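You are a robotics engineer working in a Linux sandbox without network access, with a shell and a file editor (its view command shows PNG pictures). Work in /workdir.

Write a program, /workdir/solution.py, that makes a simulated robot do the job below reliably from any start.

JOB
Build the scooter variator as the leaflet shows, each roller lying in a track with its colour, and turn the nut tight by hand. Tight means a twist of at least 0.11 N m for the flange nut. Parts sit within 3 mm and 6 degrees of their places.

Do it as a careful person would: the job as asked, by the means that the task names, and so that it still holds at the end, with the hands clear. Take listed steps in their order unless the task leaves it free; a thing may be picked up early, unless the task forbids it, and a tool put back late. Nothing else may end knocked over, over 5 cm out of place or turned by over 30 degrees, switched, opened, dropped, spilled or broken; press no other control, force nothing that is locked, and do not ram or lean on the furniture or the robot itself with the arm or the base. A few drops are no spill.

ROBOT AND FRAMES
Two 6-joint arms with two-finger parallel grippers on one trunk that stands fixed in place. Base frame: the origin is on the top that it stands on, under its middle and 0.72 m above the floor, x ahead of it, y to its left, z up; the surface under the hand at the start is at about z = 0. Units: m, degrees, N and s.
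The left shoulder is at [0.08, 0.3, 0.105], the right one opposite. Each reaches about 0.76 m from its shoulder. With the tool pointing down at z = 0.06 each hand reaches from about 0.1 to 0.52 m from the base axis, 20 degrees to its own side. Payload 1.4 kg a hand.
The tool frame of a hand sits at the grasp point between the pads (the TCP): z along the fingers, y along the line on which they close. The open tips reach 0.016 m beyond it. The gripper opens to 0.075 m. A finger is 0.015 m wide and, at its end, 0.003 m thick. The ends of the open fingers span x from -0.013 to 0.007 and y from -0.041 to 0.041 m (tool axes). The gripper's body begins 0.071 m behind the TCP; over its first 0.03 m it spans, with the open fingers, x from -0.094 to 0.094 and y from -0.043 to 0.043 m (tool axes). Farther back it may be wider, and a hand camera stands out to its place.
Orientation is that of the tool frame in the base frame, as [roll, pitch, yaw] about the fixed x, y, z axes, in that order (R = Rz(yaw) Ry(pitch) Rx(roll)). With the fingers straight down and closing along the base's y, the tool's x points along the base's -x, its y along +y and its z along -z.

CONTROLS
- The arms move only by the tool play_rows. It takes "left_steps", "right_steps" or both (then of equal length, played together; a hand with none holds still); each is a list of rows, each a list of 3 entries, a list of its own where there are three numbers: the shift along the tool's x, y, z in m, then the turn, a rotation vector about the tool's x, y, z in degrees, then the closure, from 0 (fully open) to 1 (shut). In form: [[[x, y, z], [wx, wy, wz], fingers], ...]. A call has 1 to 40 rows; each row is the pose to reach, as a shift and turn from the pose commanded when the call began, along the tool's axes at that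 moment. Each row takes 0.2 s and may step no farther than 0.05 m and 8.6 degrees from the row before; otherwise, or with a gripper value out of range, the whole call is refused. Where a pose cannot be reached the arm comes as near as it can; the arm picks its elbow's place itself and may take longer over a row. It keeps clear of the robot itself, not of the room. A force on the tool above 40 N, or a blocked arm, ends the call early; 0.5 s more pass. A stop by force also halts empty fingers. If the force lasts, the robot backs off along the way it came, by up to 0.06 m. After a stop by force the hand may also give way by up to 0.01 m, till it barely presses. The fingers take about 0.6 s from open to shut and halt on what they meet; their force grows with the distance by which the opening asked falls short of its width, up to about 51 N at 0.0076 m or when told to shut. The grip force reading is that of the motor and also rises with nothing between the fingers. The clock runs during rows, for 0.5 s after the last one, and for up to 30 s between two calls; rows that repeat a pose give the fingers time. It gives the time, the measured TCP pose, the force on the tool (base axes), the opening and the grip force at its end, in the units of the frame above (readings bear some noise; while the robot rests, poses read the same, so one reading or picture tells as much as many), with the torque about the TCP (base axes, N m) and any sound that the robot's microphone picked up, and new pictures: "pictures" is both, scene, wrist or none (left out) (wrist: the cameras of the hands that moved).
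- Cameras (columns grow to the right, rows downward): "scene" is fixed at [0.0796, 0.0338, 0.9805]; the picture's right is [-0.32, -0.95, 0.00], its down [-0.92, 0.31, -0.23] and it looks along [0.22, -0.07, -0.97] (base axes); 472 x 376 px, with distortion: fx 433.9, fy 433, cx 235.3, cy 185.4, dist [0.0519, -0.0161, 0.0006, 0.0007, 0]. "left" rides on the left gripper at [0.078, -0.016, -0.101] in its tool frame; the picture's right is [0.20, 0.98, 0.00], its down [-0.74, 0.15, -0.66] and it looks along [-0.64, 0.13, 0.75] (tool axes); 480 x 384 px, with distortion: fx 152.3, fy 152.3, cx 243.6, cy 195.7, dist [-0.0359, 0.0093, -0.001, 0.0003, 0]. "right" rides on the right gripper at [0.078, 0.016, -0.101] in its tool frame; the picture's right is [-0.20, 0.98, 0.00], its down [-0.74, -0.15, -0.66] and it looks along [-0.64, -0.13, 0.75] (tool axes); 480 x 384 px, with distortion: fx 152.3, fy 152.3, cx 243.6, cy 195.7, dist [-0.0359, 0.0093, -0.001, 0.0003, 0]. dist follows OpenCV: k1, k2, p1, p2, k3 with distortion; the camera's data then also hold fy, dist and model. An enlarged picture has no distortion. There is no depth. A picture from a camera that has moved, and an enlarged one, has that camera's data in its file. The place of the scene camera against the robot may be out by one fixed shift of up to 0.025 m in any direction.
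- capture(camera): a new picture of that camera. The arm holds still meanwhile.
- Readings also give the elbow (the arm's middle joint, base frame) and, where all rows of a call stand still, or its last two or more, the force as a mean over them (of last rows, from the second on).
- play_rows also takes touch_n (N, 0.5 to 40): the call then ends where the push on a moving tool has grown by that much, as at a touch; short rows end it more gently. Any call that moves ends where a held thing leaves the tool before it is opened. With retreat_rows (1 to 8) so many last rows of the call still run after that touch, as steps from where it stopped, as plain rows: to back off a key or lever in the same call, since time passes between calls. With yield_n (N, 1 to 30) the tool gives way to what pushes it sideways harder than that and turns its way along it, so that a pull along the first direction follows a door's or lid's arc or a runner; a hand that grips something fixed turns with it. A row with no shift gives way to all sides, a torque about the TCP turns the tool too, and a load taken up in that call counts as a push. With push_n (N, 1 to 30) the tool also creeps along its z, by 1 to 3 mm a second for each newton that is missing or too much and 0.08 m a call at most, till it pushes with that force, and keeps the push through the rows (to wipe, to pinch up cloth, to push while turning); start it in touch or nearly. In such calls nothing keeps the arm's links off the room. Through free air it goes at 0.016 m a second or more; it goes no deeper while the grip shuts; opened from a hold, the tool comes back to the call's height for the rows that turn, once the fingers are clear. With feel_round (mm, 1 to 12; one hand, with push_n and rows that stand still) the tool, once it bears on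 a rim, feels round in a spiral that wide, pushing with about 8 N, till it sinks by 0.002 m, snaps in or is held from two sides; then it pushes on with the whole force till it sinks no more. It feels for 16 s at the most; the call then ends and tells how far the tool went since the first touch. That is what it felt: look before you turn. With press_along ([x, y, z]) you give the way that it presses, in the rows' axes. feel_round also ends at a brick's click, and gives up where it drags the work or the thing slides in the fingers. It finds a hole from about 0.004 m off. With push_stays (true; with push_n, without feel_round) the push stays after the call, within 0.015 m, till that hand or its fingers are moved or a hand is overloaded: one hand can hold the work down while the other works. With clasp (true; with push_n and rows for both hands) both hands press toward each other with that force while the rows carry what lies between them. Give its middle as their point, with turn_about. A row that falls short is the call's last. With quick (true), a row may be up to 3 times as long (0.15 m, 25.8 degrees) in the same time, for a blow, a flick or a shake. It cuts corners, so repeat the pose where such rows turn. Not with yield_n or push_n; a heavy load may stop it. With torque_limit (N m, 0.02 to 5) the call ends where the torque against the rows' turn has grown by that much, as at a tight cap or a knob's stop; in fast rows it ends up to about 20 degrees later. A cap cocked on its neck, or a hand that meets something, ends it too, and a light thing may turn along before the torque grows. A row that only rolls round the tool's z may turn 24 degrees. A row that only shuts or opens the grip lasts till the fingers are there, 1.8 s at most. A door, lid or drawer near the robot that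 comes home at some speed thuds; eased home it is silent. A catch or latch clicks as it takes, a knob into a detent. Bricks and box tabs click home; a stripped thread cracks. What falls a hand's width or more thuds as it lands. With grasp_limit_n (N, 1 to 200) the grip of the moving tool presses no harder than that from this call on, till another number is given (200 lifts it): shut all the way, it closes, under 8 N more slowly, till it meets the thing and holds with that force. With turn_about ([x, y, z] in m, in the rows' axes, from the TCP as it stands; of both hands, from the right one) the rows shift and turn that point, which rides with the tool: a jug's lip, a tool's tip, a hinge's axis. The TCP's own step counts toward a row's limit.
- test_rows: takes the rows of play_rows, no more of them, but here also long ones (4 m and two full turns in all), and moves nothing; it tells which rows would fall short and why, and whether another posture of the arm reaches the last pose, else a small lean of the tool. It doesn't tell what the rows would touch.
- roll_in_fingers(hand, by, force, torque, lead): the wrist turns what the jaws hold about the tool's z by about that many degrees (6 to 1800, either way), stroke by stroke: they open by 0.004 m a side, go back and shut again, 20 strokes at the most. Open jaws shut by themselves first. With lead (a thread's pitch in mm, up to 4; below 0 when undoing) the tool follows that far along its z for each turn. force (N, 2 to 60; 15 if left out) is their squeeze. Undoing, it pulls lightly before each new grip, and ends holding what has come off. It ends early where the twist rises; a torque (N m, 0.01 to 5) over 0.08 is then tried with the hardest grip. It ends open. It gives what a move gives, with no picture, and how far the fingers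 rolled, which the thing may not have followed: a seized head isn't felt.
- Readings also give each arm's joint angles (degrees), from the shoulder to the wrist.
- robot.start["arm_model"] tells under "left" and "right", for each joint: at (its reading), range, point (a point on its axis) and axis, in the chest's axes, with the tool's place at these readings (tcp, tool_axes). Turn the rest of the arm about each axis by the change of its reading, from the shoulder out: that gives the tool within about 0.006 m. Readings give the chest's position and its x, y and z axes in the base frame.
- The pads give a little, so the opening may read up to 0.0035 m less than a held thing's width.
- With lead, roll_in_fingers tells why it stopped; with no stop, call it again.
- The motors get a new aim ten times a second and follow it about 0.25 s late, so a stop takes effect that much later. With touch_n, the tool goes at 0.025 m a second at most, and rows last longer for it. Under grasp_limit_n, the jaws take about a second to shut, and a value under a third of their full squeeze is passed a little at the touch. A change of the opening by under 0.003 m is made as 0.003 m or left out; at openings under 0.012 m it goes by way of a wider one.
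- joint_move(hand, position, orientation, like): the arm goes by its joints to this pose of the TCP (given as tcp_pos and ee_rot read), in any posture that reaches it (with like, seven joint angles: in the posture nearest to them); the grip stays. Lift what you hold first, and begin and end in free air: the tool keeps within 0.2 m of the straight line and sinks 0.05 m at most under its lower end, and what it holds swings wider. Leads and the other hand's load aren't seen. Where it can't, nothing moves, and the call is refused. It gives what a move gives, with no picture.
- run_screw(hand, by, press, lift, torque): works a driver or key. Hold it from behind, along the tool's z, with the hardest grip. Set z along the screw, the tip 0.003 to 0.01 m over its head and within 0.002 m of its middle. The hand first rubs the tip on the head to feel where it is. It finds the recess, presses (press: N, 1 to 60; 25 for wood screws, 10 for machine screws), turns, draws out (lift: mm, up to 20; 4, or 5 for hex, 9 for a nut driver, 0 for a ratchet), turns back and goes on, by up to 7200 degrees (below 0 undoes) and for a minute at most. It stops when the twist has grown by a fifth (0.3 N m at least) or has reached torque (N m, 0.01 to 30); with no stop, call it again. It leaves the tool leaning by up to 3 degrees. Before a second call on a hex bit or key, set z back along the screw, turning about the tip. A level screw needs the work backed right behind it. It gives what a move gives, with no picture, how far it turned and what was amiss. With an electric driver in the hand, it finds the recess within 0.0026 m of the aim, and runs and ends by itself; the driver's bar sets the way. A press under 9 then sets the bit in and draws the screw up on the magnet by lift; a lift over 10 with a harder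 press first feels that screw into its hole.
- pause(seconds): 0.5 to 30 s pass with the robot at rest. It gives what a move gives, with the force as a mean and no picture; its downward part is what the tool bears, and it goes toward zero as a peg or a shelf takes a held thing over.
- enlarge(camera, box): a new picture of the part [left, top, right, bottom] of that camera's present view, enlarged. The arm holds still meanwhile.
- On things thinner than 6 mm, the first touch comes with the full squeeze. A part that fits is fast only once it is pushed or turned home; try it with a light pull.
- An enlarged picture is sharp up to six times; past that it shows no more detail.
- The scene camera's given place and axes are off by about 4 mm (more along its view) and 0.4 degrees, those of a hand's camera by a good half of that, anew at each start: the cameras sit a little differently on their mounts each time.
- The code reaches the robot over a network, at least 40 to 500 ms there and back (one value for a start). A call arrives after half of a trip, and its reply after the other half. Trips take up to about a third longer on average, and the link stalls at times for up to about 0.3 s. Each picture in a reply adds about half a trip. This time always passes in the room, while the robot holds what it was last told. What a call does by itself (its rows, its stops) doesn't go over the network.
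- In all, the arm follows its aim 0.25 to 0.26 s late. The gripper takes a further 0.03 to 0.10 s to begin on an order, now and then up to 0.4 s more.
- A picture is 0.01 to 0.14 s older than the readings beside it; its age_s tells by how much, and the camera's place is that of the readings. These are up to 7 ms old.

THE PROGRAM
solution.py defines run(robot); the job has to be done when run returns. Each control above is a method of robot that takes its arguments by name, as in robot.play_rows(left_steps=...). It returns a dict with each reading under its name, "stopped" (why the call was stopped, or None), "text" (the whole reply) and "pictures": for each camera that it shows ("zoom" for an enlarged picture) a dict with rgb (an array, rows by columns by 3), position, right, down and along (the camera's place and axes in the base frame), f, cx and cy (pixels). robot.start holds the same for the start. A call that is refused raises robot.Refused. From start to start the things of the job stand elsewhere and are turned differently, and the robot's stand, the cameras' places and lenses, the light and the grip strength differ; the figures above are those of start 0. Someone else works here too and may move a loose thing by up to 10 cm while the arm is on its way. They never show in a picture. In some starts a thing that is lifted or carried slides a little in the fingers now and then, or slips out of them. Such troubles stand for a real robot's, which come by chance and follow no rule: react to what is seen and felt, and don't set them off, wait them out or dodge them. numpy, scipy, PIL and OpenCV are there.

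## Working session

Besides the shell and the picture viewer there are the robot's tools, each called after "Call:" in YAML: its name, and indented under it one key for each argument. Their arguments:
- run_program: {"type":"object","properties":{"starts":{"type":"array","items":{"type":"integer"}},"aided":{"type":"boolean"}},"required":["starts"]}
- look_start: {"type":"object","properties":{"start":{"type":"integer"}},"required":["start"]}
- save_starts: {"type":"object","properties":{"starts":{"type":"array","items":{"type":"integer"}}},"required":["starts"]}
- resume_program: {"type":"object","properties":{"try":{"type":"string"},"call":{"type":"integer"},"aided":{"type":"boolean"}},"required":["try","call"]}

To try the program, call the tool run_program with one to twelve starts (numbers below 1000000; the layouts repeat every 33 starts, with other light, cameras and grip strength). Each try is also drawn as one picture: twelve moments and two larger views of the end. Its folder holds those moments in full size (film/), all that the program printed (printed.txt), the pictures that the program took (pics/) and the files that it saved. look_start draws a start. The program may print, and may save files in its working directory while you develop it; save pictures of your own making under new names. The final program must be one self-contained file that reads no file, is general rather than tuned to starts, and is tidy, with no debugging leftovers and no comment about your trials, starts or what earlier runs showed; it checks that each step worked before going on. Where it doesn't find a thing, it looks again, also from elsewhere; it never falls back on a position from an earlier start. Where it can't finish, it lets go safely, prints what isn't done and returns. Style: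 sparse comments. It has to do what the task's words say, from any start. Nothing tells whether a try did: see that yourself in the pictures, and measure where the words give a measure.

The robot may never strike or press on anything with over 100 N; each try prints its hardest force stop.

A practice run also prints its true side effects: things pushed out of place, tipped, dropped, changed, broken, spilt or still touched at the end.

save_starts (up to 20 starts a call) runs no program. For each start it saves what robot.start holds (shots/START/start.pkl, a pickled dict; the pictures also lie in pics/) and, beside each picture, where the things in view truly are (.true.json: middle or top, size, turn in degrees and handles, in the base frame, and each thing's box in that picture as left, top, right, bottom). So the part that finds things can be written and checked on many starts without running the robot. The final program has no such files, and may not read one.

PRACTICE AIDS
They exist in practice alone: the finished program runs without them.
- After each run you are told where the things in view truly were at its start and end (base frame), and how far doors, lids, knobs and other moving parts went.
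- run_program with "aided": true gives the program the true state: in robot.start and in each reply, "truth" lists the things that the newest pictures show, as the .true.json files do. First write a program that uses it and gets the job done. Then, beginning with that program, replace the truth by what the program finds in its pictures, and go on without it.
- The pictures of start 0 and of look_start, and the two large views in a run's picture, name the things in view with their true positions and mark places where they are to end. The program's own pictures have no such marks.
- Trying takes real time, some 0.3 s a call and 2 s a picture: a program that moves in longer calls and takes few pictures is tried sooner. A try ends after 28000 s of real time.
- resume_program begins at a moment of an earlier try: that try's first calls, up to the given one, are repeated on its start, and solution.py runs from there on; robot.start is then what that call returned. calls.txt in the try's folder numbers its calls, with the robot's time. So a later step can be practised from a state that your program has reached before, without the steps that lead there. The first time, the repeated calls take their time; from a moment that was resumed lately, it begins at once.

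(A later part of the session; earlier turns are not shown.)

Call:
run_program:
  starts: [7,10,14,12,15,16,17,18]

```text
start 7: the program ran to its end; ended at 1204 s after 899 calls; force stops 0; side effects: none; picture: runs/022_start7/film.png
truly, at the start (base frame, m): long steel sleeve middle [0.255, -0.253, 0.019], turned 118.0 degrees; red roller middle [0.147, 0.19, 0.019], turned -176.0 degrees; red roller middle [0.151, 0.136, 0.019], turned -176.0 degrees; red roller middle [0.154, 0.081, 0.019], turned -176.0 degrees; green roller middle [0.382, 0.308, 0.019], turned -173.0 degrees; green roller middle [0.389, 0.253, 0.019], turned -173.0 degrees; green roller middle [0.396, 0.198, 0.019], turned -173.0 degrees; notched ramp plate middle [0.431, -0.347, 0.006], turned 72.0 degrees; white slide piece middle [0.337, -0.318, 0.009], turned 20.0 degrees; white slide piece middle [0.105, -0.19, 0.009], turned -167.0 degrees; white slide piece middle [0.162, -0.332, 0.009], turned -88.0 degrees; short black spacer middle [0.413, -0.116, 0.004], turned -96.0 degrees; flange nut middle [0.323, -0.123, 0.006], turned -121.0 degrees; grooved roller strip middle [0.389, 0.253, 0.006], turned -83.0 degrees; grooved roller strip middle [0.15, 0.136, 0.006], turned -86.0 degrees; leaflet middle [0.576, 0.019, 0.133], turned -83.0 degrees
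truly, at the end (base frame, m): long steel sleeve middle [0.295, 0.0, 0.043], turned -153.0 degrees; red roller middle [0.295, -0.024, 0.053], turned -88.0 degrees; red roller middle [0.275, 0.012, 0.053], turned 150.0 degrees; red roller middle [0.316, 0.012, 0.053], turned 29.0 degrees; green roller middle [0.295, 0.025, 0.053], turned -90.0 degrees; green roller middle [0.274, -0.012, 0.053], turned -150.0 degrees; green roller middle [0.315, -0.012, 0.053], turned -30.0 degrees; notched ramp plate middle [0.295, 0.0, 0.068], turned 149.0 degrees; white slide piece middle [0.316, -0.036, 0.067], turned -60.0 degrees; white slide piece middle [0.317, 0.037, 0.067], turned 60.0 degrees; white slide piece middle [0.253, 0.0, 0.067], turned 180.0 degrees; short black spacer middle [0.295, 0.0, 0.078], turned 142.0 degrees; flange nut middle [0.295, 0.0, 0.088], turned 90.0 degrees; grooved roller strip middle [0.389, 0.253, 0.006], turned -83.0 degrees; grooved roller strip middle [0.15, 0.136, 0.006], turned -86.0 degrees
Setback: the nut is not where it was

start 10: the program ran to its end; ended at 416 s after 424 calls; force stops 0; side effects: none; picture: runs/022_start10/film.png
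truly, at the start (base frame, m): long steel sleeve middle [0.279, -0.457, 0.019], turned -56.0 degrees; red roller middle [0.1, 0.029, 0.019], turned -140.0 degrees; red roller middle [0.135, -0.014, 0.019], turned -140.0 degrees; red roller middle [0.17, -0.056, 0.019], turned -140.0 degrees; green roller middle [0.358, 0.12, 0.019], turned -178.0 degrees; green roller middle [0.36, 0.065, 0.019], turned -178.0 degrees; green roller middle [0.361, 0.01, 0.019], turned -178.0 degrees; notched ramp plate middle [0.443, -0.139, 0.006], turned -2.0 degrees; white slide piece middle [0.168, -0.24, 0.009], turned 87.0 degrees; white slide piece middle [0.28, -0.543, 0.009], turned -123.0 degrees; white slide piece middle [0.356, -0.524, 0.009], turned -160.0 degrees; short black spacer middle [0.333, -0.397, 0.004], turned -116.0 degrees; leaflet middle [0.618, -0.179, 0.133], turned -90.0 degrees; grooved roller strip middle [0.359, 0.065, 0.006], turned -88.0 degrees; belt spray can middle [0.675, 0.3, 0.095], turned -65.0 degrees; grooved roller strip middle [0.135, -0.014, 0.006], turned -50.0 degrees
truly, at the end (base frame, m): long steel sleeve middle [0.295, -0.2, 0.043], turned -146.0 degrees; red roller middle [0.316, -0.188, 0.053], turned 30.0 degrees; red roller middle [0.274, -0.188, 0.053], turned 149.0 degrees; red roller middle [0.295, -0.224, 0.053], turned -90.0 degrees; green roller middle [0.315, -0.212, 0.053], turned 150.0 degrees; green roller middle [0.295, -0.176, 0.053], turned 90.0 degrees; green roller middle [0.275, -0.212, 0.053], turned -149.0 degrees; notched ramp plate middle [0.443, -0.139, 0.006], turned -2.0 degrees; white slide piece middle [0.168, -0.24, 0.009], turned 87.0 degrees; white slide piece middle [0.28, -0.543, 0.009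], turned -123.0 degrees; white slide piece middle [0.356, -0.524, 0.009], turned -160.0 degrees; short black spacer middle [0.333, -0.397, 0.004], turned -116.0 degrees; flange nut middle [0.267, -0.6, 0.006], turned 34.0 degrees
Setback: the green roller is out of reach
Setback: the green roller is out of reach
Setback: the green roller is out of reach
Setback: the green roller is out of reach
Setback: the green roller is out of reach
Setback: the green roller is out of reach
Setback: the green roller is out of reach
Setback: the green roller is out of reach
Setback: the green roller is out of reach
Setback: the green roller is out of reach
Setback: the green roller is out of reach
FAILED Setback('the green roller is out of reach')

start 14: the program ran to its end; ended at 1464 s after 910 calls; force stops 0; side effects: none; picture: runs/022_start14/film.png
truly, at the start (base frame, m): long steel sleeve middle [0.172, -0.179, 0.019], turned -80.0 degrees; red roller middle [0.188, 0.482, 0.019], turned 179.0 degrees; red roller middle [0.187, 0.427, 0.019], turned 179.0 degrees; red roller middle [0.186, 0.372, 0.019], turned 179.0 degrees; green roller middle [0.428, 0.497, 0.019], turned 169.0 degrees; green roller middle [0.417, 0.443, 0.019], turned 169.0 degrees; green roller middle [0.406, 0.389, 0.019], turned 169.0 degrees; notched ramp plate middle [0.393, -0.138, 0.006], turned 107.0 degrees; white slide piece middle [0.36, 0.318, 0.009], turned 67.0 degrees; white slide piece middle [0.187, 0.097, 0.009], turned 152.0 degrees; white slide piece middle [0.377, 0.081, 0.009], turned -180.0 degrees; short black spacer middle [0.498, 0.2, 0.004], turned -96.0 degrees; flange nut middle [0.366, 0.027, 0.006], turned -169.0 degrees; grooved roller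 strip middle [0.187, 0.427, 0.006], turned -91.0 degrees; grooved roller strip middle [0.417, 0.443, 0.006], turned -101.0 degrees
truly, at the end (base frame, m): red roller middle [0.274, 0.212, 0.053], turned 151.0 degrees; red roller middle [0.295, 0.176, 0.053], turned -90.0 degrees; red roller middle [0.316, 0.212, 0.053], turned 30.0 degrees; green roller middle [0.315, 0.188, 0.053], turned -30.0 degrees; green roller middle [0.295, 0.224, 0.053], turned 89.0 degrees; green roller middle [0.275, 0.188, 0.053], turned -150.0 degrees; notched ramp plate middle [0.295, 0.2, 0.068], turned 150.0 degrees; white slide piece middle [0.316, 0.163, 0.067], turned -60.0 degrees; white slide piece middle [0.316, 0.236, 0.067], turned 59.0 degrees; white slide piece middle [0.253, 0.2, 0.067], turned 180.0 degrees; short black spacer middle [0.295, 0.2, 0.078], turned 114.0 degrees; flange nut middle [0.295, 0.2, 0.088], turned -91.0 degrees; grooved roller strip middle [0.187, 0.427, 0.006], turned -91.0 degrees; grooved roller strip middle [0.417, 0.443, 0.006], turned -101.0 degrees

start 12: the program ran to its end; ended at 1095 s after 888 calls; force stops 0; side effects: none; picture: runs/022_start12/film.png
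truly, at the start (base frame, m): long steel sleeve middle [0.41, 0.052, 0.019], turned 113.0 degrees; red roller middle [0.198, 0.151, 0.019], turned 157.0 degrees; red roller middle [0.176, 0.1, 0.019], turned 157.0 degrees; red roller middle [0.155, 0.05, 0.019], turned 157.0 degrees; green roller middle [0.415, 0.3, 0.019], turned -176.0 degrees; green roller middle [0.418, 0.245, 0.019], turned -176.0 degrees; green roller middle [0.422, 0.191, 0.019], turned -176.0 degrees; notched ramp plate middle [0.408, -0.154, 0.006], turned -75.0 degrees; white slide piece middle [0.258, -0.115, 0.009], turned -112.0 degrees; white slide piece middle [0.207, -0.196, 0.009], turned 104.0 degrees; white slide piece middle [0.298, -0.371, 0.009], turned -10.0 degrees; short black spacer middle [0.145, -0.384, 0.004], turned -109.0 degrees; flange nut middle [0.17, -0.025, 0.006], turned -140.0 degrees; grooved roller strip middle [0.418, 0.245, 0.006], turned -86.0 degrees; leaflet middle [0.596, 0.057, 0.133], turned -88.0 degrees; grooved roller strip middle [0.176, 0.1, 0.006], turned -113.0 degrees
truly, at the end (base frame, m): long steel sleeve middle [0.295, 0.0, 0.043], turned -126.0 degrees; red roller middle [0.273, 0.012, 0.053], turned 150.0 degrees; red roller middle [0.316, 0.012, 0.053], turned 30.0 degrees; red roller middle [0.295, -0.025, 0.053], turned -90.0 degrees; green roller middle [0.274, -0.012, 0.053], turned -149.0 degrees; green roller middle [0.295, 0.024, 0.053], turned 90.0 degrees; green roller middle [0.316, -0.013, 0.053], turned 150.0 degrees; notched ramp plate middle [0.295, 0.0, 0.068], turned 149.0 degrees; white slide piece middle [0.316, 0.036, 0.067], turned 60.0 degrees; white slide piece middle [0.253, 0.0, 0.067], turned 180.0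 degrees; white slide piece middle [0.316, -0.036, 0.067], turned -61.0 degrees; short black spacer middle [0.295, 0.0, 0.078], turned -65.0 degrees; flange nut middle [0.295, 0.0, 0.088], turned 90.0 degrees; grooved roller strip middle [0.418, 0.245, 0.006], turned -86.0 degrees; grooved roller strip middle [0.176, 0.1, 0.006], turned -113.0 degrees
Setback: the green roller can't reach its seat as it is held

start 15: the program ran to its end; ended at 893 s after 782 calls; force stops 0; side effects: none; picture: runs/022_start15/film.png
truly, at the start (base frame, m): long steel sleeve middle [0.356, -0.087, 0.019], turned -125.0 degrees; red roller middle [0.13, 0.196, 0.019], turned 155.0 degrees; red roller middle [0.107, 0.146, 0.019], turned 155.0 degrees; red roller middle [0.084, 0.096, 0.019], turned 155.0 degrees; green roller middle [0.401, 0.226, 0.019], turned 160.0 degrees; green roller middle [0.382, 0.174, 0.019], turned 160.0 degrees; green roller middle [0.363, 0.122, 0.019], turned 160.0 degrees; notched ramp plate middle [0.328, -0.263, 0.006], turned -94.0 degrees; white slide piece middle [0.214, 0.116, 0.009], turned -156.0 degrees; white slide piece middle [0.306, -0.13, 0.009], turned 72.0 degrees; white slide piece middle [0.362, -0.04, 0.009], turned 15.0 degrees; short black spacer middle [0.177, -0.162, 0.004], turned -146.0 degrees; flange nut middle [0.114, -0.233, 0.006], turned -127.0 degrees; grooved roller strip middle [0.382, 0.174, 0.006], turned -110.0 degrees; leaflet middle [0.554, -0.097, 0.133], turned -91.0 degrees; belt spray can middle [0.625, 0.5, 0.095], turned -65.0 degrees
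truly, at the end (base frame, m): long steel sleeve middle [0.245, 0.0, 0.043], turned -125.0 degrees; red roller middle [0.245, -0.024, 0.053], turned 93.0 degrees; red roller middle [0.224, 0.012, 0.053], turned 147.0 degrees; red roller middle [0.267, 0.012, 0.053], turned 30.0 degrees; green roller middle [0.245, 0.024, 0.053], turned -90.0 degrees; green roller middle [0.224, -0.013, 0.053], turned 30.0 degrees; green roller middle [0.266, -0.012, 0.053], turned -30.0 degrees; notched ramp plate middle [0.245, 0.0, 0.068], turned 30.0 degrees; white slide piece middle [0.266, 0.036, 0.067], turned 60.0 degrees; white slide piece middle [0.266, -0.036, 0.067], turned -60.0 degrees; white slide piece middle [0.204, 0.0, 0.067], turned 180.0 degrees; short black spacer middle [0.245, 0.0, 0.078], turned -11.0 degrees; flange nut middle [0.114, -0.233, 0.006], turned -127.0 degrees; grooved roller strip middle [0.106, 0.146, 0.006], turned -115.0 degrees; leaflet middle [0.554, -0.097, 0.133], turned -91.0 degrees
Setback: the ramp plate is not where it was
Setback: something holds the left hand up
Setback: something holds the left hand up
Setback: something holds the left hand up
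Setback: something holds the left hand up
Setback: something holds the left hand up
Setback: something holds the left hand up
Setback: something holds the left hand up
Setback: something holds the left hand up
Setback: something holds the left hand up
Setback: something holds the left hand up
FAILED Setback('something holds the left hand up')

start 16: the program ran to its end; ended at 259 s after 236 calls; force stops 0; side effects: none; picture: runs/022_start16/film.png
truly, at the start (base frame, m): long steel sleeve middle [0.258, -0.108, 0.019], turned -101.0 degrees; red roller middle [0.232, 0.354, 0.019], turned 155.0 degrees; red roller middle [0.209, 0.304, 0.019], turned 155.0 degrees; red roller middle [0.186, 0.254, 0.019], turned 155.0 degrees; green roller middle [0.383, 0.378, 0.019], turned 152.0 degrees; green roller middle [0.357, 0.329, 0.019], turned 152.0 degrees; green roller middle [0.331, 0.281, 0.019], turned 152.0 degrees; notched ramp plate middle [0.349, -0.289, 0.006], turned 157.0 degrees; white slide piece middle [0.183, -0.028, 0.009], turned -82.0 degrees; white slide piece middle [0.426, 0.127, 0.009], turned 105.0 degrees; white slide piece middle [0.304, -0.034, 0.009], turned -53.0 degrees; short black spacer middle [0.169, -0.243, 0.004], turned 23.0 degrees; flange nut middle [0.136, 0.049, 0.006], turned -64.0 degrees; grooved roller strip middle [0.357, 0.329, 0.006], turned -118.0 degrees; grooved roller strip middle [0.209, 0.304, 0.006], turned -115.0 degrees; leaflet middle [0.587, -0.004, 0.133], turned -92.0 degrees
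truly, at the end (base frame, m): long steel sleeve middle [0.295, 0.1, 0.043], turned -69.0 degrees; red roller middle [0.273, 0.112, 0.053], turned 150.0 degrees; red roller middle [0.316, 0.112, 0.053], turned -150.0 degrees; red roller middle [0.186, 0.254, 0.019], turned 155.0 degrees; green roller middle [0.383, 0.378, 0.019], turned 152.0 degrees; green roller middle [0.357, 0.329, 0.019], turned 152.0 degrees; green roller middle [0.331, 0.281, 0.019], turned 152.0 degrees; notched ramp plate middle [0.349, -0.289, 0.006], turned 157.0 degrees; white slide piece middle [0.183, -0.028, 0.009], turned -82.0 degrees; white slide piece middle [0.426, 0.127, 0.009], turned 105.0 degrees; white slide piece middle [0.304, -0.034, 0.009], turned -53.0 degrees; short black spacer middle [0.169, -0.243, 0.004], turned 23.0 degrees; flange nut middle [0.136, 0.049, 0.006], turned -64.0 degrees; grooved roller strip middle [0.209, 0.304, 0.006], turned -115.0 degrees; grooved roller strip middle [0.357, 0.329, 0.006], turned -118.0 degrees
Setback: the red roller is out of reach
Setback: the red roller is out of reach
Setback: the red roller is out of reach
Setback: the red roller is out of reach
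Setback: the red roller is out of reach
Setback: the red roller is out of reach
Setback: the red roller is out of reach
Setback: the red roller is out of reach
Setback: the red roller is out of reach
Setback: the red roller is out of reach
Setback: the red roller is out of reach
FAILED Setback('the red roller is out of reach')

start 17: the program ran to its end; ended at 1423 s after 890 calls; force stops 0; side effects: none; picture: runs/022_start17/film.png
truly, at the start (base frame, m): long steel sleeve middle [0.266, -0.165, 0.019], turned 172.0 degrees; red roller middle [0.187, 0.219, 0.019], turned 159.0 degrees; red roller middle [0.167, 0.168, 0.019], turned 159.0 degrees; red roller middle [0.147, 0.116, 0.019], turned 159.0 degrees; green roller middle [0.431, 0.186, 0.019], turned -167.0 degrees; green roller middle [0.444, 0.132, 0.019], turned -167.0 degrees; green roller middle [0.456, 0.079, 0.019], turned -167.0 degrees; notched ramp plate middle [0.434, -0.141, 0.006], turned 130.0 degrees; white slide piece middle [0.088, -0.102, 0.009], turned -128.0 degrees; white slide piece middle [0.117, 0.004, 0.009], turned -125.0 degrees; white slide piece middle [0.408, -0.268, 0.009], turned 89.0 degrees; short black spacer middle [0.392, -0.327, 0.004], turned 98.0 degrees; flange nut middle [0.131, -0.065, 0.006], turned -22.0 degrees; grooved roller strip middle [0.443, 0.132, 0.006], turned -77.0 degrees; grooved roller strip middle [0.167, 0.168, 0.006], turned -111.0 degrees; belt spray can middle [0.675, 0.5, 0.095], turned -65.0 degrees
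truly, at the end (base frame, m): long steel sleeve middle [0.295, 0.0, 0.043], turned 125.0 degrees; red roller middle [0.295, -0.024, 0.053], turned -88.0 degrees; red roller middle [0.274, 0.012, 0.053], turned 150.0 degrees; red roller middle [0.316, 0.012, 0.053], turned 29.0 degrees; green roller middle [0.274, -0.012, 0.053], turned 29.0 degrees; green roller middle [0.295, 0.024, 0.053], turned 88.0 degrees; green roller middle [0.316, -0.012, 0.053], turned 148.0 degrees; notched ramp plate middle [0.295, 0.0, 0.068], turned 149.0 degrees; white slide piece middle [0.253, 0.0, 0.067], turned 180.0 degrees; white slide piece middle [0.316, 0.036, 0.067], turned 59.0 degrees; white slide piece middle [0.316, -0.036, 0.067], turned -61.0 degrees; short black spacer middle [0.295, 0.0, 0.078], turned 140.0 degrees; flange nut middle [0.295, 0.0, 0.088], turned -91.0 degrees; grooved roller strip middle [0.167, 0.168, 0.006], turned -111.0 degrees

start 18: the program ran to its end; ended at 1203 s after 853 calls; force stops 0; side effects: none; picture: runs/022_start18/film.png
truly, at the start (base frame, m): long steel sleeve middle [0.138, 0.006, 0.019], turned -52.0 degrees; red roller middle [0.263, 0.316, 0.019], turned -167.0 degrees; red roller middle [0.276, 0.263, 0.019], turned -167.0 degrees; red roller middle [0.289, 0.209, 0.019], turned -167.0 degrees; green roller middle [0.43, 0.273, 0.019], turned 179.0 degrees; green roller middle [0.429, 0.218, 0.019], turned 179.0 degrees; green roller middle [0.428, 0.163, 0.019], turned 179.0 degrees; notched ramp plate middle [0.436, -0.133, 0.006], turned -15.0 degrees; white slide piece middle [0.489, 0.043, 0.009], turned -149.0 degrees; white slide piece middle [0.334, -0.111, 0.009], turned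 118.0 degrees; white slide piece middle [0.336, -0.158, 0.009], turned 13.0 degrees; short black spacer middle [0.484, 0.116, 0.004], turned -81.0 degrees; flange nut middle [0.278, -0.113, 0.006], turned 165.0 degrees; grooved roller strip middle [0.429, 0.218, 0.006], turned -91.0 degrees; grooved roller strip middle [0.276, 0.263, 0.006], turned -77.0 degrees; belt spray can middle [0.675, 0.5, 0.095], turned -65.0 degrees
truly, at the end (base frame, m): long steel sleeve middle [0.295, 0.0, 0.043], turned -158.0 degrees; red roller middle [0.274, 0.012, 0.053], turned 150.0 degrees; red roller middle [0.316, 0.012, 0.053], turned 30.0 degrees; red roller middle [0.295, -0.024, 0.053], turned -90.0 degrees; green roller middle [0.295, 0.024, 0.053], turned 92.0 degrees; green roller middle [0.274, -0.012, 0.053], turned -150.0 degrees; green roller middle [0.316, -0.012, 0.053], turned -31.0 degrees; notched ramp plate middle [0.295, 0.0, 0.068], turned 29.0 degrees; white slide piece middle [0.316, 0.036, 0.067], turned 60.0 degrees; white slide piece middle [0.252, 0.0, 0.067], turned 180.0 degrees; white slide piece middle [0.316, -0.037, 0.067], turned -60.0 degrees; short black spacer middle [0.295, 0.0, 0.078], turned -114.0 degrees; flange nut middle [0.295, 0.0, 0.088], turned -32.0 degrees; grooved roller strip middle [0.276, 0.263, 0.006], turned -77.0 degrees; grooved roller strip middle [0.429, 0.218, 0.006], turned -91.0 degrees
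Setback: the slide piece is not where it was
```

```bash
cd /workdir; ls; wc -l src/*.py; cat dev/sb.sh; dev/sb.sh 022_start10 | head -80
```

```text
dev
exp
mk.sh
mkr.sh
old
pics
runs
shots
solution.py
src
start0
view
  106 src/00_head.py
   77 src/10_shape.py
   20 src/12_solid.py
  158 src/15_models.py
  157 src/20_vision.py
  111 src/25_kinds.py
   97 src/30_kinematics.py
   69 src/33_eye.py
  144 src/35_arm.py
  157 src/40_room.py
  277 src/50_survey.py
  172 src/60_handle.py
  290 src/70_job.py
 1835 total
#!/bin/bash
# sb.sh RUNDIR [before]
grep -v '^fit\|^ident\|^CHECK\|^twist\|^stroke' runs/$1/log.txt | cut -c1-${3:-170} | grep -B${2:-4} 'SETBACK\|SLID\|BLOCKED\|NOT HOME\|Traceback\|RELAY'
   moved [ 0.67 -0.74  0.   -0.   -0.   -0.23] contrast 1.00 tilt 0.0 [372.14  17.77  19.15]
pick green roller right short -1.0 [ 0.38  0.11  0.9  -0.26 -0.1   0.08]
load green roller 0.84 48 1 depth 0.29 astray 0.7 raw [-0.29  0.23  0.06 -0.06 -0.04 -0.2 ] fused [-0.34  0.14  0.14 -0.01 -0.01 -0.01] w 13.0
load green roller 0.76 41 0 depth 0.25 astray 0.4 raw [-0.16  0.08  0.08 -0.05 -0.05 -0.28] fused [-0.17  0.05  0.09 -0.   -0.   -0.02] w 13.0
SLID green roller [-0.94 -0.18  1.42  0.03 -0.03 -0.  ]
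load green roller 0.72 26 0 depth 2.81 astray 1.7 raw [-1.5  -0.39  2.22  0.42 -0.16 -0.03] fused [-0.94 -0.18  1.42  0.03 -0.03 -0.  ] w 13.0
aim green roller [ 0.75  1.42 -8.5 ] [ 0.12 -0.    0.01] [23.  3. 20. 69.  0. -9.]
SLID green roller [-1.48 -0.03  2.15  0.02 -0.04 -0.02]
--
table green roller 0.80/59 0.80/50
   moved [ 0.26 -0.25  0.   -0.    0.   -0.5 ] contrast 1.00 tilt 0.0 [370.6   73.35  19.15]
pick green roller right short -0.9 [ 0.69 -1.05  0.67 -0.18  0.1  -0.11]
load green roller 0.73 43 0 depth 0.12 astray 0.4 raw [ 0.31  0.35 -0.27 -0.21  0.04 -0.47] fused [-0.01  0.17  0.17 -0.02  0.01 -0.03] w 13.0
SLID green roller [-1.18 -0.16  1.11  0.   -0.17 -0.01]
--
entered green roller 0.2 [ 0.28 -0.14 -3.73] [-0.1  -0.65 -3.47]
lowered green roller 0.2 [ 0.28 -0.14 -3.73] [-0.1  -0.65 -3.47]
seated green roller 0.68 68 [-5.12  0.16  0.56  1.25 -0.   -1.14] [ 18.14 -10.28  56.05] tilt 0.5
   colour 0.34
NOT HOME
SETBACK the green roller is out of reach call 404 tip [ 324.93 -204.37   70.83] fixture [ 305.13 -192.07]
SETBACK the green roller is out of reach call 407 tip [ 158.6  -455.1   192.86] fixture [ 305.13 -192.07]
SETBACK the green roller is out of reach call 409 tip [ 158.6  -454.89  192.33] fixture [ 305.13 -192.07]
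SETBACK the green roller is out of reach call 411 tip [ 158.7  -454.79  192.33] fixture [ 305.13 -192.07]
SETBACK the green roller is out of reach call 413 tip [ 158.7  -454.79  192.33] fixture [ 305.13 -192.07]
SETBACK the green roller is out of reach call 415 tip [ 158.81 -454.79  192.33] fixture [ 305.13 -192.07]
SETBACK the green roller is out of reach call 417 tip [ 158.81 -454.79  192.33] fixture [ 305.13 -192.07]
SETBACK the green roller is out of reach call 419 tip [ 158.81 -454.79  192.33] fixture [ 305.13 -192.07]
SETBACK the green roller is out of reach call 420 tip [ 158.81 -454.79  192.33] fixture [ 305.13 -192.07]
SETBACK the green roller is out of reach call 421 tip [ 158.81 -454.79  192.33] fixture [ 305.13 -192.07]
SETBACK the green roller is out of reach call 422 tip [ 158.81 -454.79  192.33] fixture [ 305.13 -192.07]
Traceback (most recent call last):
```

```bash
cd /workdir; cat src/70_job.py
```

```text
# ---------------------------------------------------------------- the job

NUT_HOME = 82 * MM


class Builder(Handler):
    def next_kind(self):
        built = [part.kind for part in self.room.built]
        return next((kind for kind, count in STOCK.items() if built.count(kind) < count), None)

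    def vacant(self, kind, seats):
        taken = [part.pose[:3, 3] for part in self.room.built if part.kind.shape is kind.shape or part.kind in ROLLERS and kind in ROLLERS]
        return flat([seat for seat in seats if all(norm(seat[:3, 3] - place) > 0.012 for place in taken)])

    def seats(self, kind):
        order = np.argsort(-self.dots)
        return self.vacant(kind, TRACK_SEATS[order[:3]] if kind is RED else TRACK_SEATS[order[3:]] if kind is GREEN else SEATS[kind])

    def seat_costs(self, arm, kind, holds):
        """The free seats in all their symmetries, and the cost of each with each grasp."""
        seats = flat(self.seats(kind)[:, None] @ kind.symmetries)
        tools = shift(z=kind.drop) @ self.fixture() @ seats[:, None] @ holds
        costs = self.room.costs(arm, tools, kind.grips[0].width + 0.005, kind.rise)
        if kind in (RED, GREEN, PIECE):
            sight = apply(inverse(self.fixture()) @ tools, np.linspace(TIP, arm.mount[:3, 3], 30)[:16])
            costs += 1.5 * (upright(0, 95, 6).distance(sight).min(-1) < 0.008)
        return seats, costs

    def direct(self, part, onward):
        grip = part.kind.grips[0]
        costs = np.array([onward[arm] + self.table_costs(arm, part.pose @ grip.holds, grip.width, part) for arm in self.arms])
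        side, hold = np.unravel_index(costs.argmin(), costs.shape)
        return Way(costs.min(), self.arms[side], part, grip.width, grip.holds[hold])

    def relay(self, part, onward):
        """The best way to a stop on the table, where the part lies better for taking it anew."""
        kind, ways, later = part.kind, [], {}
        for arm in self.arms:
            for grip in kind.grips if kind.tilt(part.pose) > 5 else kind.grips[:1]:
                costs = self.table_costs(arm, part.pose @ grip.holds, grip.width, part)
                if np.isfinite(costs).any():
                    ways += self.stops(arm, part, grip.width, grip.holds, costs)
        best = Way(np.inf, None, part, 0, None)
        self.room.loose.remove(part)
        for way in sorted(ways, key=lambda way: way.cost):
            if way.cost + 1.5 > best.cost:
                break
            if kind.tilt(way.stop) < 45:
                yaw = 15 * round(heading(way.stop[:3, 1]) / 15 - 6) * (not kind.axis[2])
                key = (*apply(way.stop, kind.middle)[:2].round(3), yaw)
                if key not in later:
                    later[key] = self.direct(Part(kind, shift(*key[:2]) @ turn(Z, yaw) @ kind.lies[0][0]), onward).cost
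                way.cost += later[key]
            best = cheapest([best, way])
        self.room.loose.append(part)
        return best

    def plan(self, kind):
        parts = [part for part in self.room.loose if part.kind is kind]
        if not parts:
            self.absent = []
            raise Setback(f"no {kind.name} is to be seen")
        parts = [part for part in parts if norm((part.middle() - self.fixture()[:3, 3])[:2]) < 0.06] or parts
        onward = {arm: self.seat_costs(arm, kind, kind.grips[0].holds)[1].min(0) for arm in self.arms}
        way = cheapest(self.direct(part, onward) for part in parts)
        for part in parts:
            if way.cost > 7 and way.stop is None:
                way = cheapest([way, self.relay(part, onward)])
        if np.isinf(way.cost):
            raise Setback(f"the {kind.name} is out of reach")
        dbg('plan', kind.name, '%.1f' % way.cost, way.arm.name, 'lean', lean(way.part.pose @ way.hold).round(), 'tilt', kind.tilt(way.part.pose).round(),
            *(['RELAY', way.stop[:2, 3], kind.tilt(way.stop).round(), lean(way.stop @ way.hold).round()] if way.stop is not None else []))
        return way

    def look_at_fixture(self, arm):
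        fixture = self.sight_fixture(arm, arm.zoom(apply(self.fixture(), 0.055 * Z), 0.08))
        if fixture is None:
            raise Setback("the fixture can't be made out")
        return fixture

    def line_up(self, arm, seat, bias):
        """Brings the held part just over the mouth of its seat, that far off along the view. Gives the tool's pose in the seat."""
        kind = arm.load.kind
        for attempt in range(4):
            self.sight_load(arm)
            goal, held = self.look_at_fixture(arm) @ seat, arm.load.pose
            goal = goal @ turn(kind.axis, between(goal, arm.tool() @ held)[3:] @ kind.axis / DEG)
            tool = shift(*bias * unit((goal - arm.camera())[:3, 3] * [1, 1, 0])) @ goal @ inverse(held)
            foot, above = held[:3, 3], shift(z=kind.mouth + 0.003) @ tool
            miss = arm.miss(above, foot)[0]
            dbg('aim', kind.name, miss * 1e3, between(above, arm.tool())[3:] / DEG, arm.q.round())
            if attempt and norm(miss[:2]) < 0.7 * MM and norm(between(above, arm.tool())[3:]) < 1.5 * DEG:
                break
            arm.glide(above)
            arm.settle(above, foot, 0.4 * MM)
        if norm(arm.miss(above, foot)[0][:2]) > 1.5 * MM:
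            raise Setback(f"the {kind.name} doesn't line up with its seat")
        return tool

    def insert(self, arm):
        """Brings the held part into a seat and gives that seat."""
        kind = arm.load.kind
        seats, costs = self.seat_costs(arm, kind, inverse(arm.load.pose)[None])
        if np.isinf(costs.min()):
            raise Setback(f"the {kind.name} can't reach its seat as it is held")
        seat = seats[costs.argmin()]
        self.travel(arm, arm.linkage().joints(shift(z=kind.drop + kind.rise) @ self.fixture() @ seat @ inverse(arm.load.pose)))
        for bias, lag in (0, 18), (0, 24), (1.2, 30), (-1.2, 30), (2.4, 30), (-2.4, 30):
            tool = self.line_up(arm, seat, bias * MM)
            foot = arm.load.pose[:3, 3]
            short = arm.lower(shift(z=max(kind.drop, kind.mouth - 0.006)) @ tool, foot)
            dbg('entered', kind.name, '%.1f' % (short * 1e3), *[m * 1e3 for m in arm.miss(tool, foot)])
            if short < 2 * MM:
                short = arm.press(shift(z=kind.drop or -0.003) @ tool, foot, lag * MM)
                dbg('lowered', kind.name, '%.1f' % (short * 1e3), *[m * 1e3 for m in arm.miss(tool, foot)])
                if short < (2 if kind.drop else 5.5) * MM:
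                    return seat
            dbg('BLOCKED', kind.name, bias)
            arm.glide(shift(z=kind.drop + kind.rise) @ tool)
        raise Setback(f"the {kind.name} doesn't go into its seat")

    def sight_seated(self, arm, kind, seat):
        """The fixture's pose as the camera shows it, and the part's pose in it; None if it isn't at its seat or over it."""
        fixture = self.look_at_fixture(arm)
        seen = inverse(arm.camera()) @ fixture
        blockers = arm.blockers() + [(FIXTURE, seen, 0.3 * MM)] + self.built_blockers(seen)[:sum(STOCK.values()) - 1]
        picture = arm.zoom(apply(fixture @ seat, kind.middle * (0.8 if kind is NUT else 2)), kind.radius + 0.012)
        if kind in ROLLERS:
            starts, doubt = seat @ pose(at=[(x * MM, 0, 0) for x in (-2, 0, 2)]), spread([2, 0.7, 0.5], 3)
        else:
            heights = pose(at=np.arange(-9 if kind is NUT else -3, 16, 1.5)[:, None] * MM * Z)
            starts = flat(heights[:, None] @ seat @ (kind.lies[0] if kind in (PLATE, NUT) else pose()))
            doubt = spread([0.4, 0.4, 2.5], [2, 2, 6])
        fits = [Fit([picture], kind.shape, T, T, doubt, blockers) for _, _, T in search(picture, kind.shape, seen @ starts, 0.001, blockers)[:3]]
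        fit = max(fits, key=lambda f: f.merit, default=None)
        if fit: dbg('seated', kind.name, round(fit.share, 2), fit.count, mmdeg(between(seat, inverse(seen) @ fit.pose)), (inverse(seen) @ fit.pose)[:3, 3] * 1e3, 'tilt %.1f' % kind.tilt(inverse(seen) @ fit.pose))
        if fit is None or fit.share < 0.55:
            return fixture, None
        if kind in ROLLERS:
            colour = (redness if kind is RED else greenness)(picture.colours(apply(fit.pose, polygon(0.005, 12, 0)))).mean()
            dbg('   colour %.2f' % colour)
            if colour < 0.25:
                return fixture, None
        return fixture, inverse(seen) @ fit.pose

    def overlook(self, arm, count):
        """Brings one hand camera after another to a new view of the fixture."""
        middle = apply(self.fixture(), 0.055 * Z)
        taken = [arm.camera()[:3, 3]]
        for _ in range(count):
            views = [(eye, q) for eye in self.arms for q in self.viewpoints(eye, middle, [0.2, 0.24])]
            if not views:
                return
            places = np.array([(eye.linkage().tool(q) @ eye.mount)[:3, 3] for eye, q in views])
            best = (norm(places[:, None] - taken).min(1).clip(0, 0.15) - 0.7 * norm((places - middle)[:, :2])).argmax()
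            taken.append(places[best])
            self.travel(*views[best])
            yield views[best][0]

    def inspect(self, arm, kind, seats):
        """Notes a part that shows at one of these seats: as built if it is home, else as loose."""
        for seat in seats:
            fixture, T = self.sight_seated(arm, kind, seat)
            if T is not None:
                off = T[:3, 3] - seat[:3, 3]
                own = norm(self.seats(kind)[:, :3, 3] - seat[:3, 3]).min() < 1 * MM
                if own and off[2] < (4 if kind is NUT else 2.2) * MM and norm(off[:2]) < 4 * MM and kind.tilt(T) < 6:
                    self.room.built.append(Part(kind, seat))
                else:
                    dbg('NOT HOME')
                    self.room.loose.append(Part(kind, fixture @ T))
                return True
        return False

    def install(self, kind):
        """Takes a part one step on: to its seat, or to where it can be taken better."""
        way = self.plan(kind)
        self.active = arm = way.arm
        if not self.pick(way):
            return
        checkpoint(self)
        if way.stop is not None:
            return self.set_down(arm, way.stop)
        seat = self.insert(arm)
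        self.release(arm, min(kind.rise, 0.03))
        if not (self.inspect(arm, kind, [seat]) or any(self.inspect(eye, kind, [seat]) for eye in self.overlook(arm, 2))):
            raise Setback(f"the {kind.name} doesn't show in its seat")

    def choose_stroke(self, height, yaw):
        """The arm, its grasp with the nut at yaw 0, and the yaws at which a stroke begins and ends."""
        options, holds = [], NUT.grips[0].holds[::6]
        for sweep in 120, 60:
            yaws = yaw + np.arange(0, 360, 60)[:, None] - np.arange(-5, sweep + 6, (sweep + 10) / 4)
            tools = self.fixture() @ shift(z=height) @ turn(Z, yaws)[:, :, None] @ holds
            for arm in self.arms:
                costs = (self.room.costs(arm, tools, 0.03, 0.015, self.room.built[-1]) + lean(tools) / 25).max(1) + 120 / sweep
                i, j = np.unravel_index(costs.argmin(), costs.shape)
                options.append((costs.min(), arm, shift(z=0.8 * MM) @ holds[j], yaw + 60 * i, yaw + 60 * i - sweep))
        best = min(options, key=lambda option: option[0])
        dbg('stroke', [round(o[0], 1) for o in options], best[1].name, lean(best[2]), best[3:])
        if np.isinf(best[0]):
            raise Trouble("no arm has room to turn the nut")
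        return best[1:]

    def sight_nut(self, arm):
        fixture, T = self.sight_seated(arm, NUT, SEATS[NUT][0])
        if T is None:
            raise Setback("the nut can't be made out on the shaft")
        return fixture, T[2, 3], heading(T[:3, 0])

    def tighten(self):
        fixture, height, yaw = self.sight_nut(self.active)
        arm, hold, begin, end = self.choose_stroke(height, yaw)
        self.active = arm

        def postures(yaws, lift=0.0):
            return arm.linkage().joints(fixture @ shift(z=height + lift) @ turn(Z, yaws) @ hold)

        arm.grip(0.03)
        self.travel(arm, postures(begin, 0.015))
        at, snug = begin, False
        for _ in range(60):
            fixture, height, yaw = self.sight_nut(arm)
            if snug and height < NUT_HOME:
                return arm.glide(shift(z=0.015) @ arm.tool())
            yaw = begin + wrap(yaw - begin, 60)
            if leeway(postures(yaw)) < 0:
                yaw -= 60
            arm.play(postures(np.linspace(at, yaw, 9)[1:], 1 * MM))
            arm.settle(arm.linkage().tool(postures(yaw)), TIP, 0.8 * MM)
            arm.grip(0.006)
            reply = arm.play(postures(np.linspace(yaw, end, 31)[1:], -3 * MM), torque_limit=0.25)
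            at = yaw + wrap(heading((inverse(fixture) @ arm.tool() @ inverse(hold))[:3, 0]) - yaw + 60) - 60
            dbg('stroke', arm.opening, arm.twist, at, end)
            if reply["stopped"]:
                for extra in np.arange(2, 25, 1.5):
                    arm.play([postures(at - extra)] * 2)
                    dbg('twist', extra, arm.twist, arm.q[5], arm.aim[5] - arm.q[5])
                    snug = arm.twist > 0.35
                    if snug:
                        break
            arm.glide(shift(z=1 * MM) @ arm.tool())
            arm.grip(0.03)
        raise Trouble("the nut doesn't get tight")

    def recover(self):
        """Empties the hands and finds out anew where everything is."""
        self.room.failures.append(self.active.tool())
        for arm in self.arms:
            self.let_go(arm)
        if self.next_kind() is None:
            self.room.built.pop()
        kind = self.next_kind()
        self.take_stock()
        if kind in self.missing():
            for eye in self.overlook(self.active, 3):
                if self.inspect(eye, kind, self.vacant(kind, TRACK_SEATS if kind in ROLLERS else SEATS[kind])):
                    self.active = eye
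                    break

    def build(self):
        self.active, unsure, setbacks = self.arms[0], False, 0
        for _ in range(80):
            try:
                if unsure:
                    self.recover()
                unsure, kind = False, self.next_kind()
                checkpoint(self)
                if kind is None:
                    return self.tighten()
                self.install(kind)
            except Setback as setback:
                print("Setback:", setback)
                dbg('SETBACK', setback, 'call', NCALL[0], 'tip', apply(self.active.tool(), TIP) * 1e3, 'fixture', self.fixture()[:2, 3] * 1e3)
                unsure, setbacks = True, setbacks + 1
                if setbacks > 10:
                    raise
        raise Trouble("the parts keep lying wrong")


def run(robot):
    builder = Builder(robot)
    builder.begin()
    dbg('dots', builder.dots, [k.name for k in builder.missing()])
    builder.build()
    for arm in builder.arms:
        builder.park(arm)
    dbg('DONE')
```

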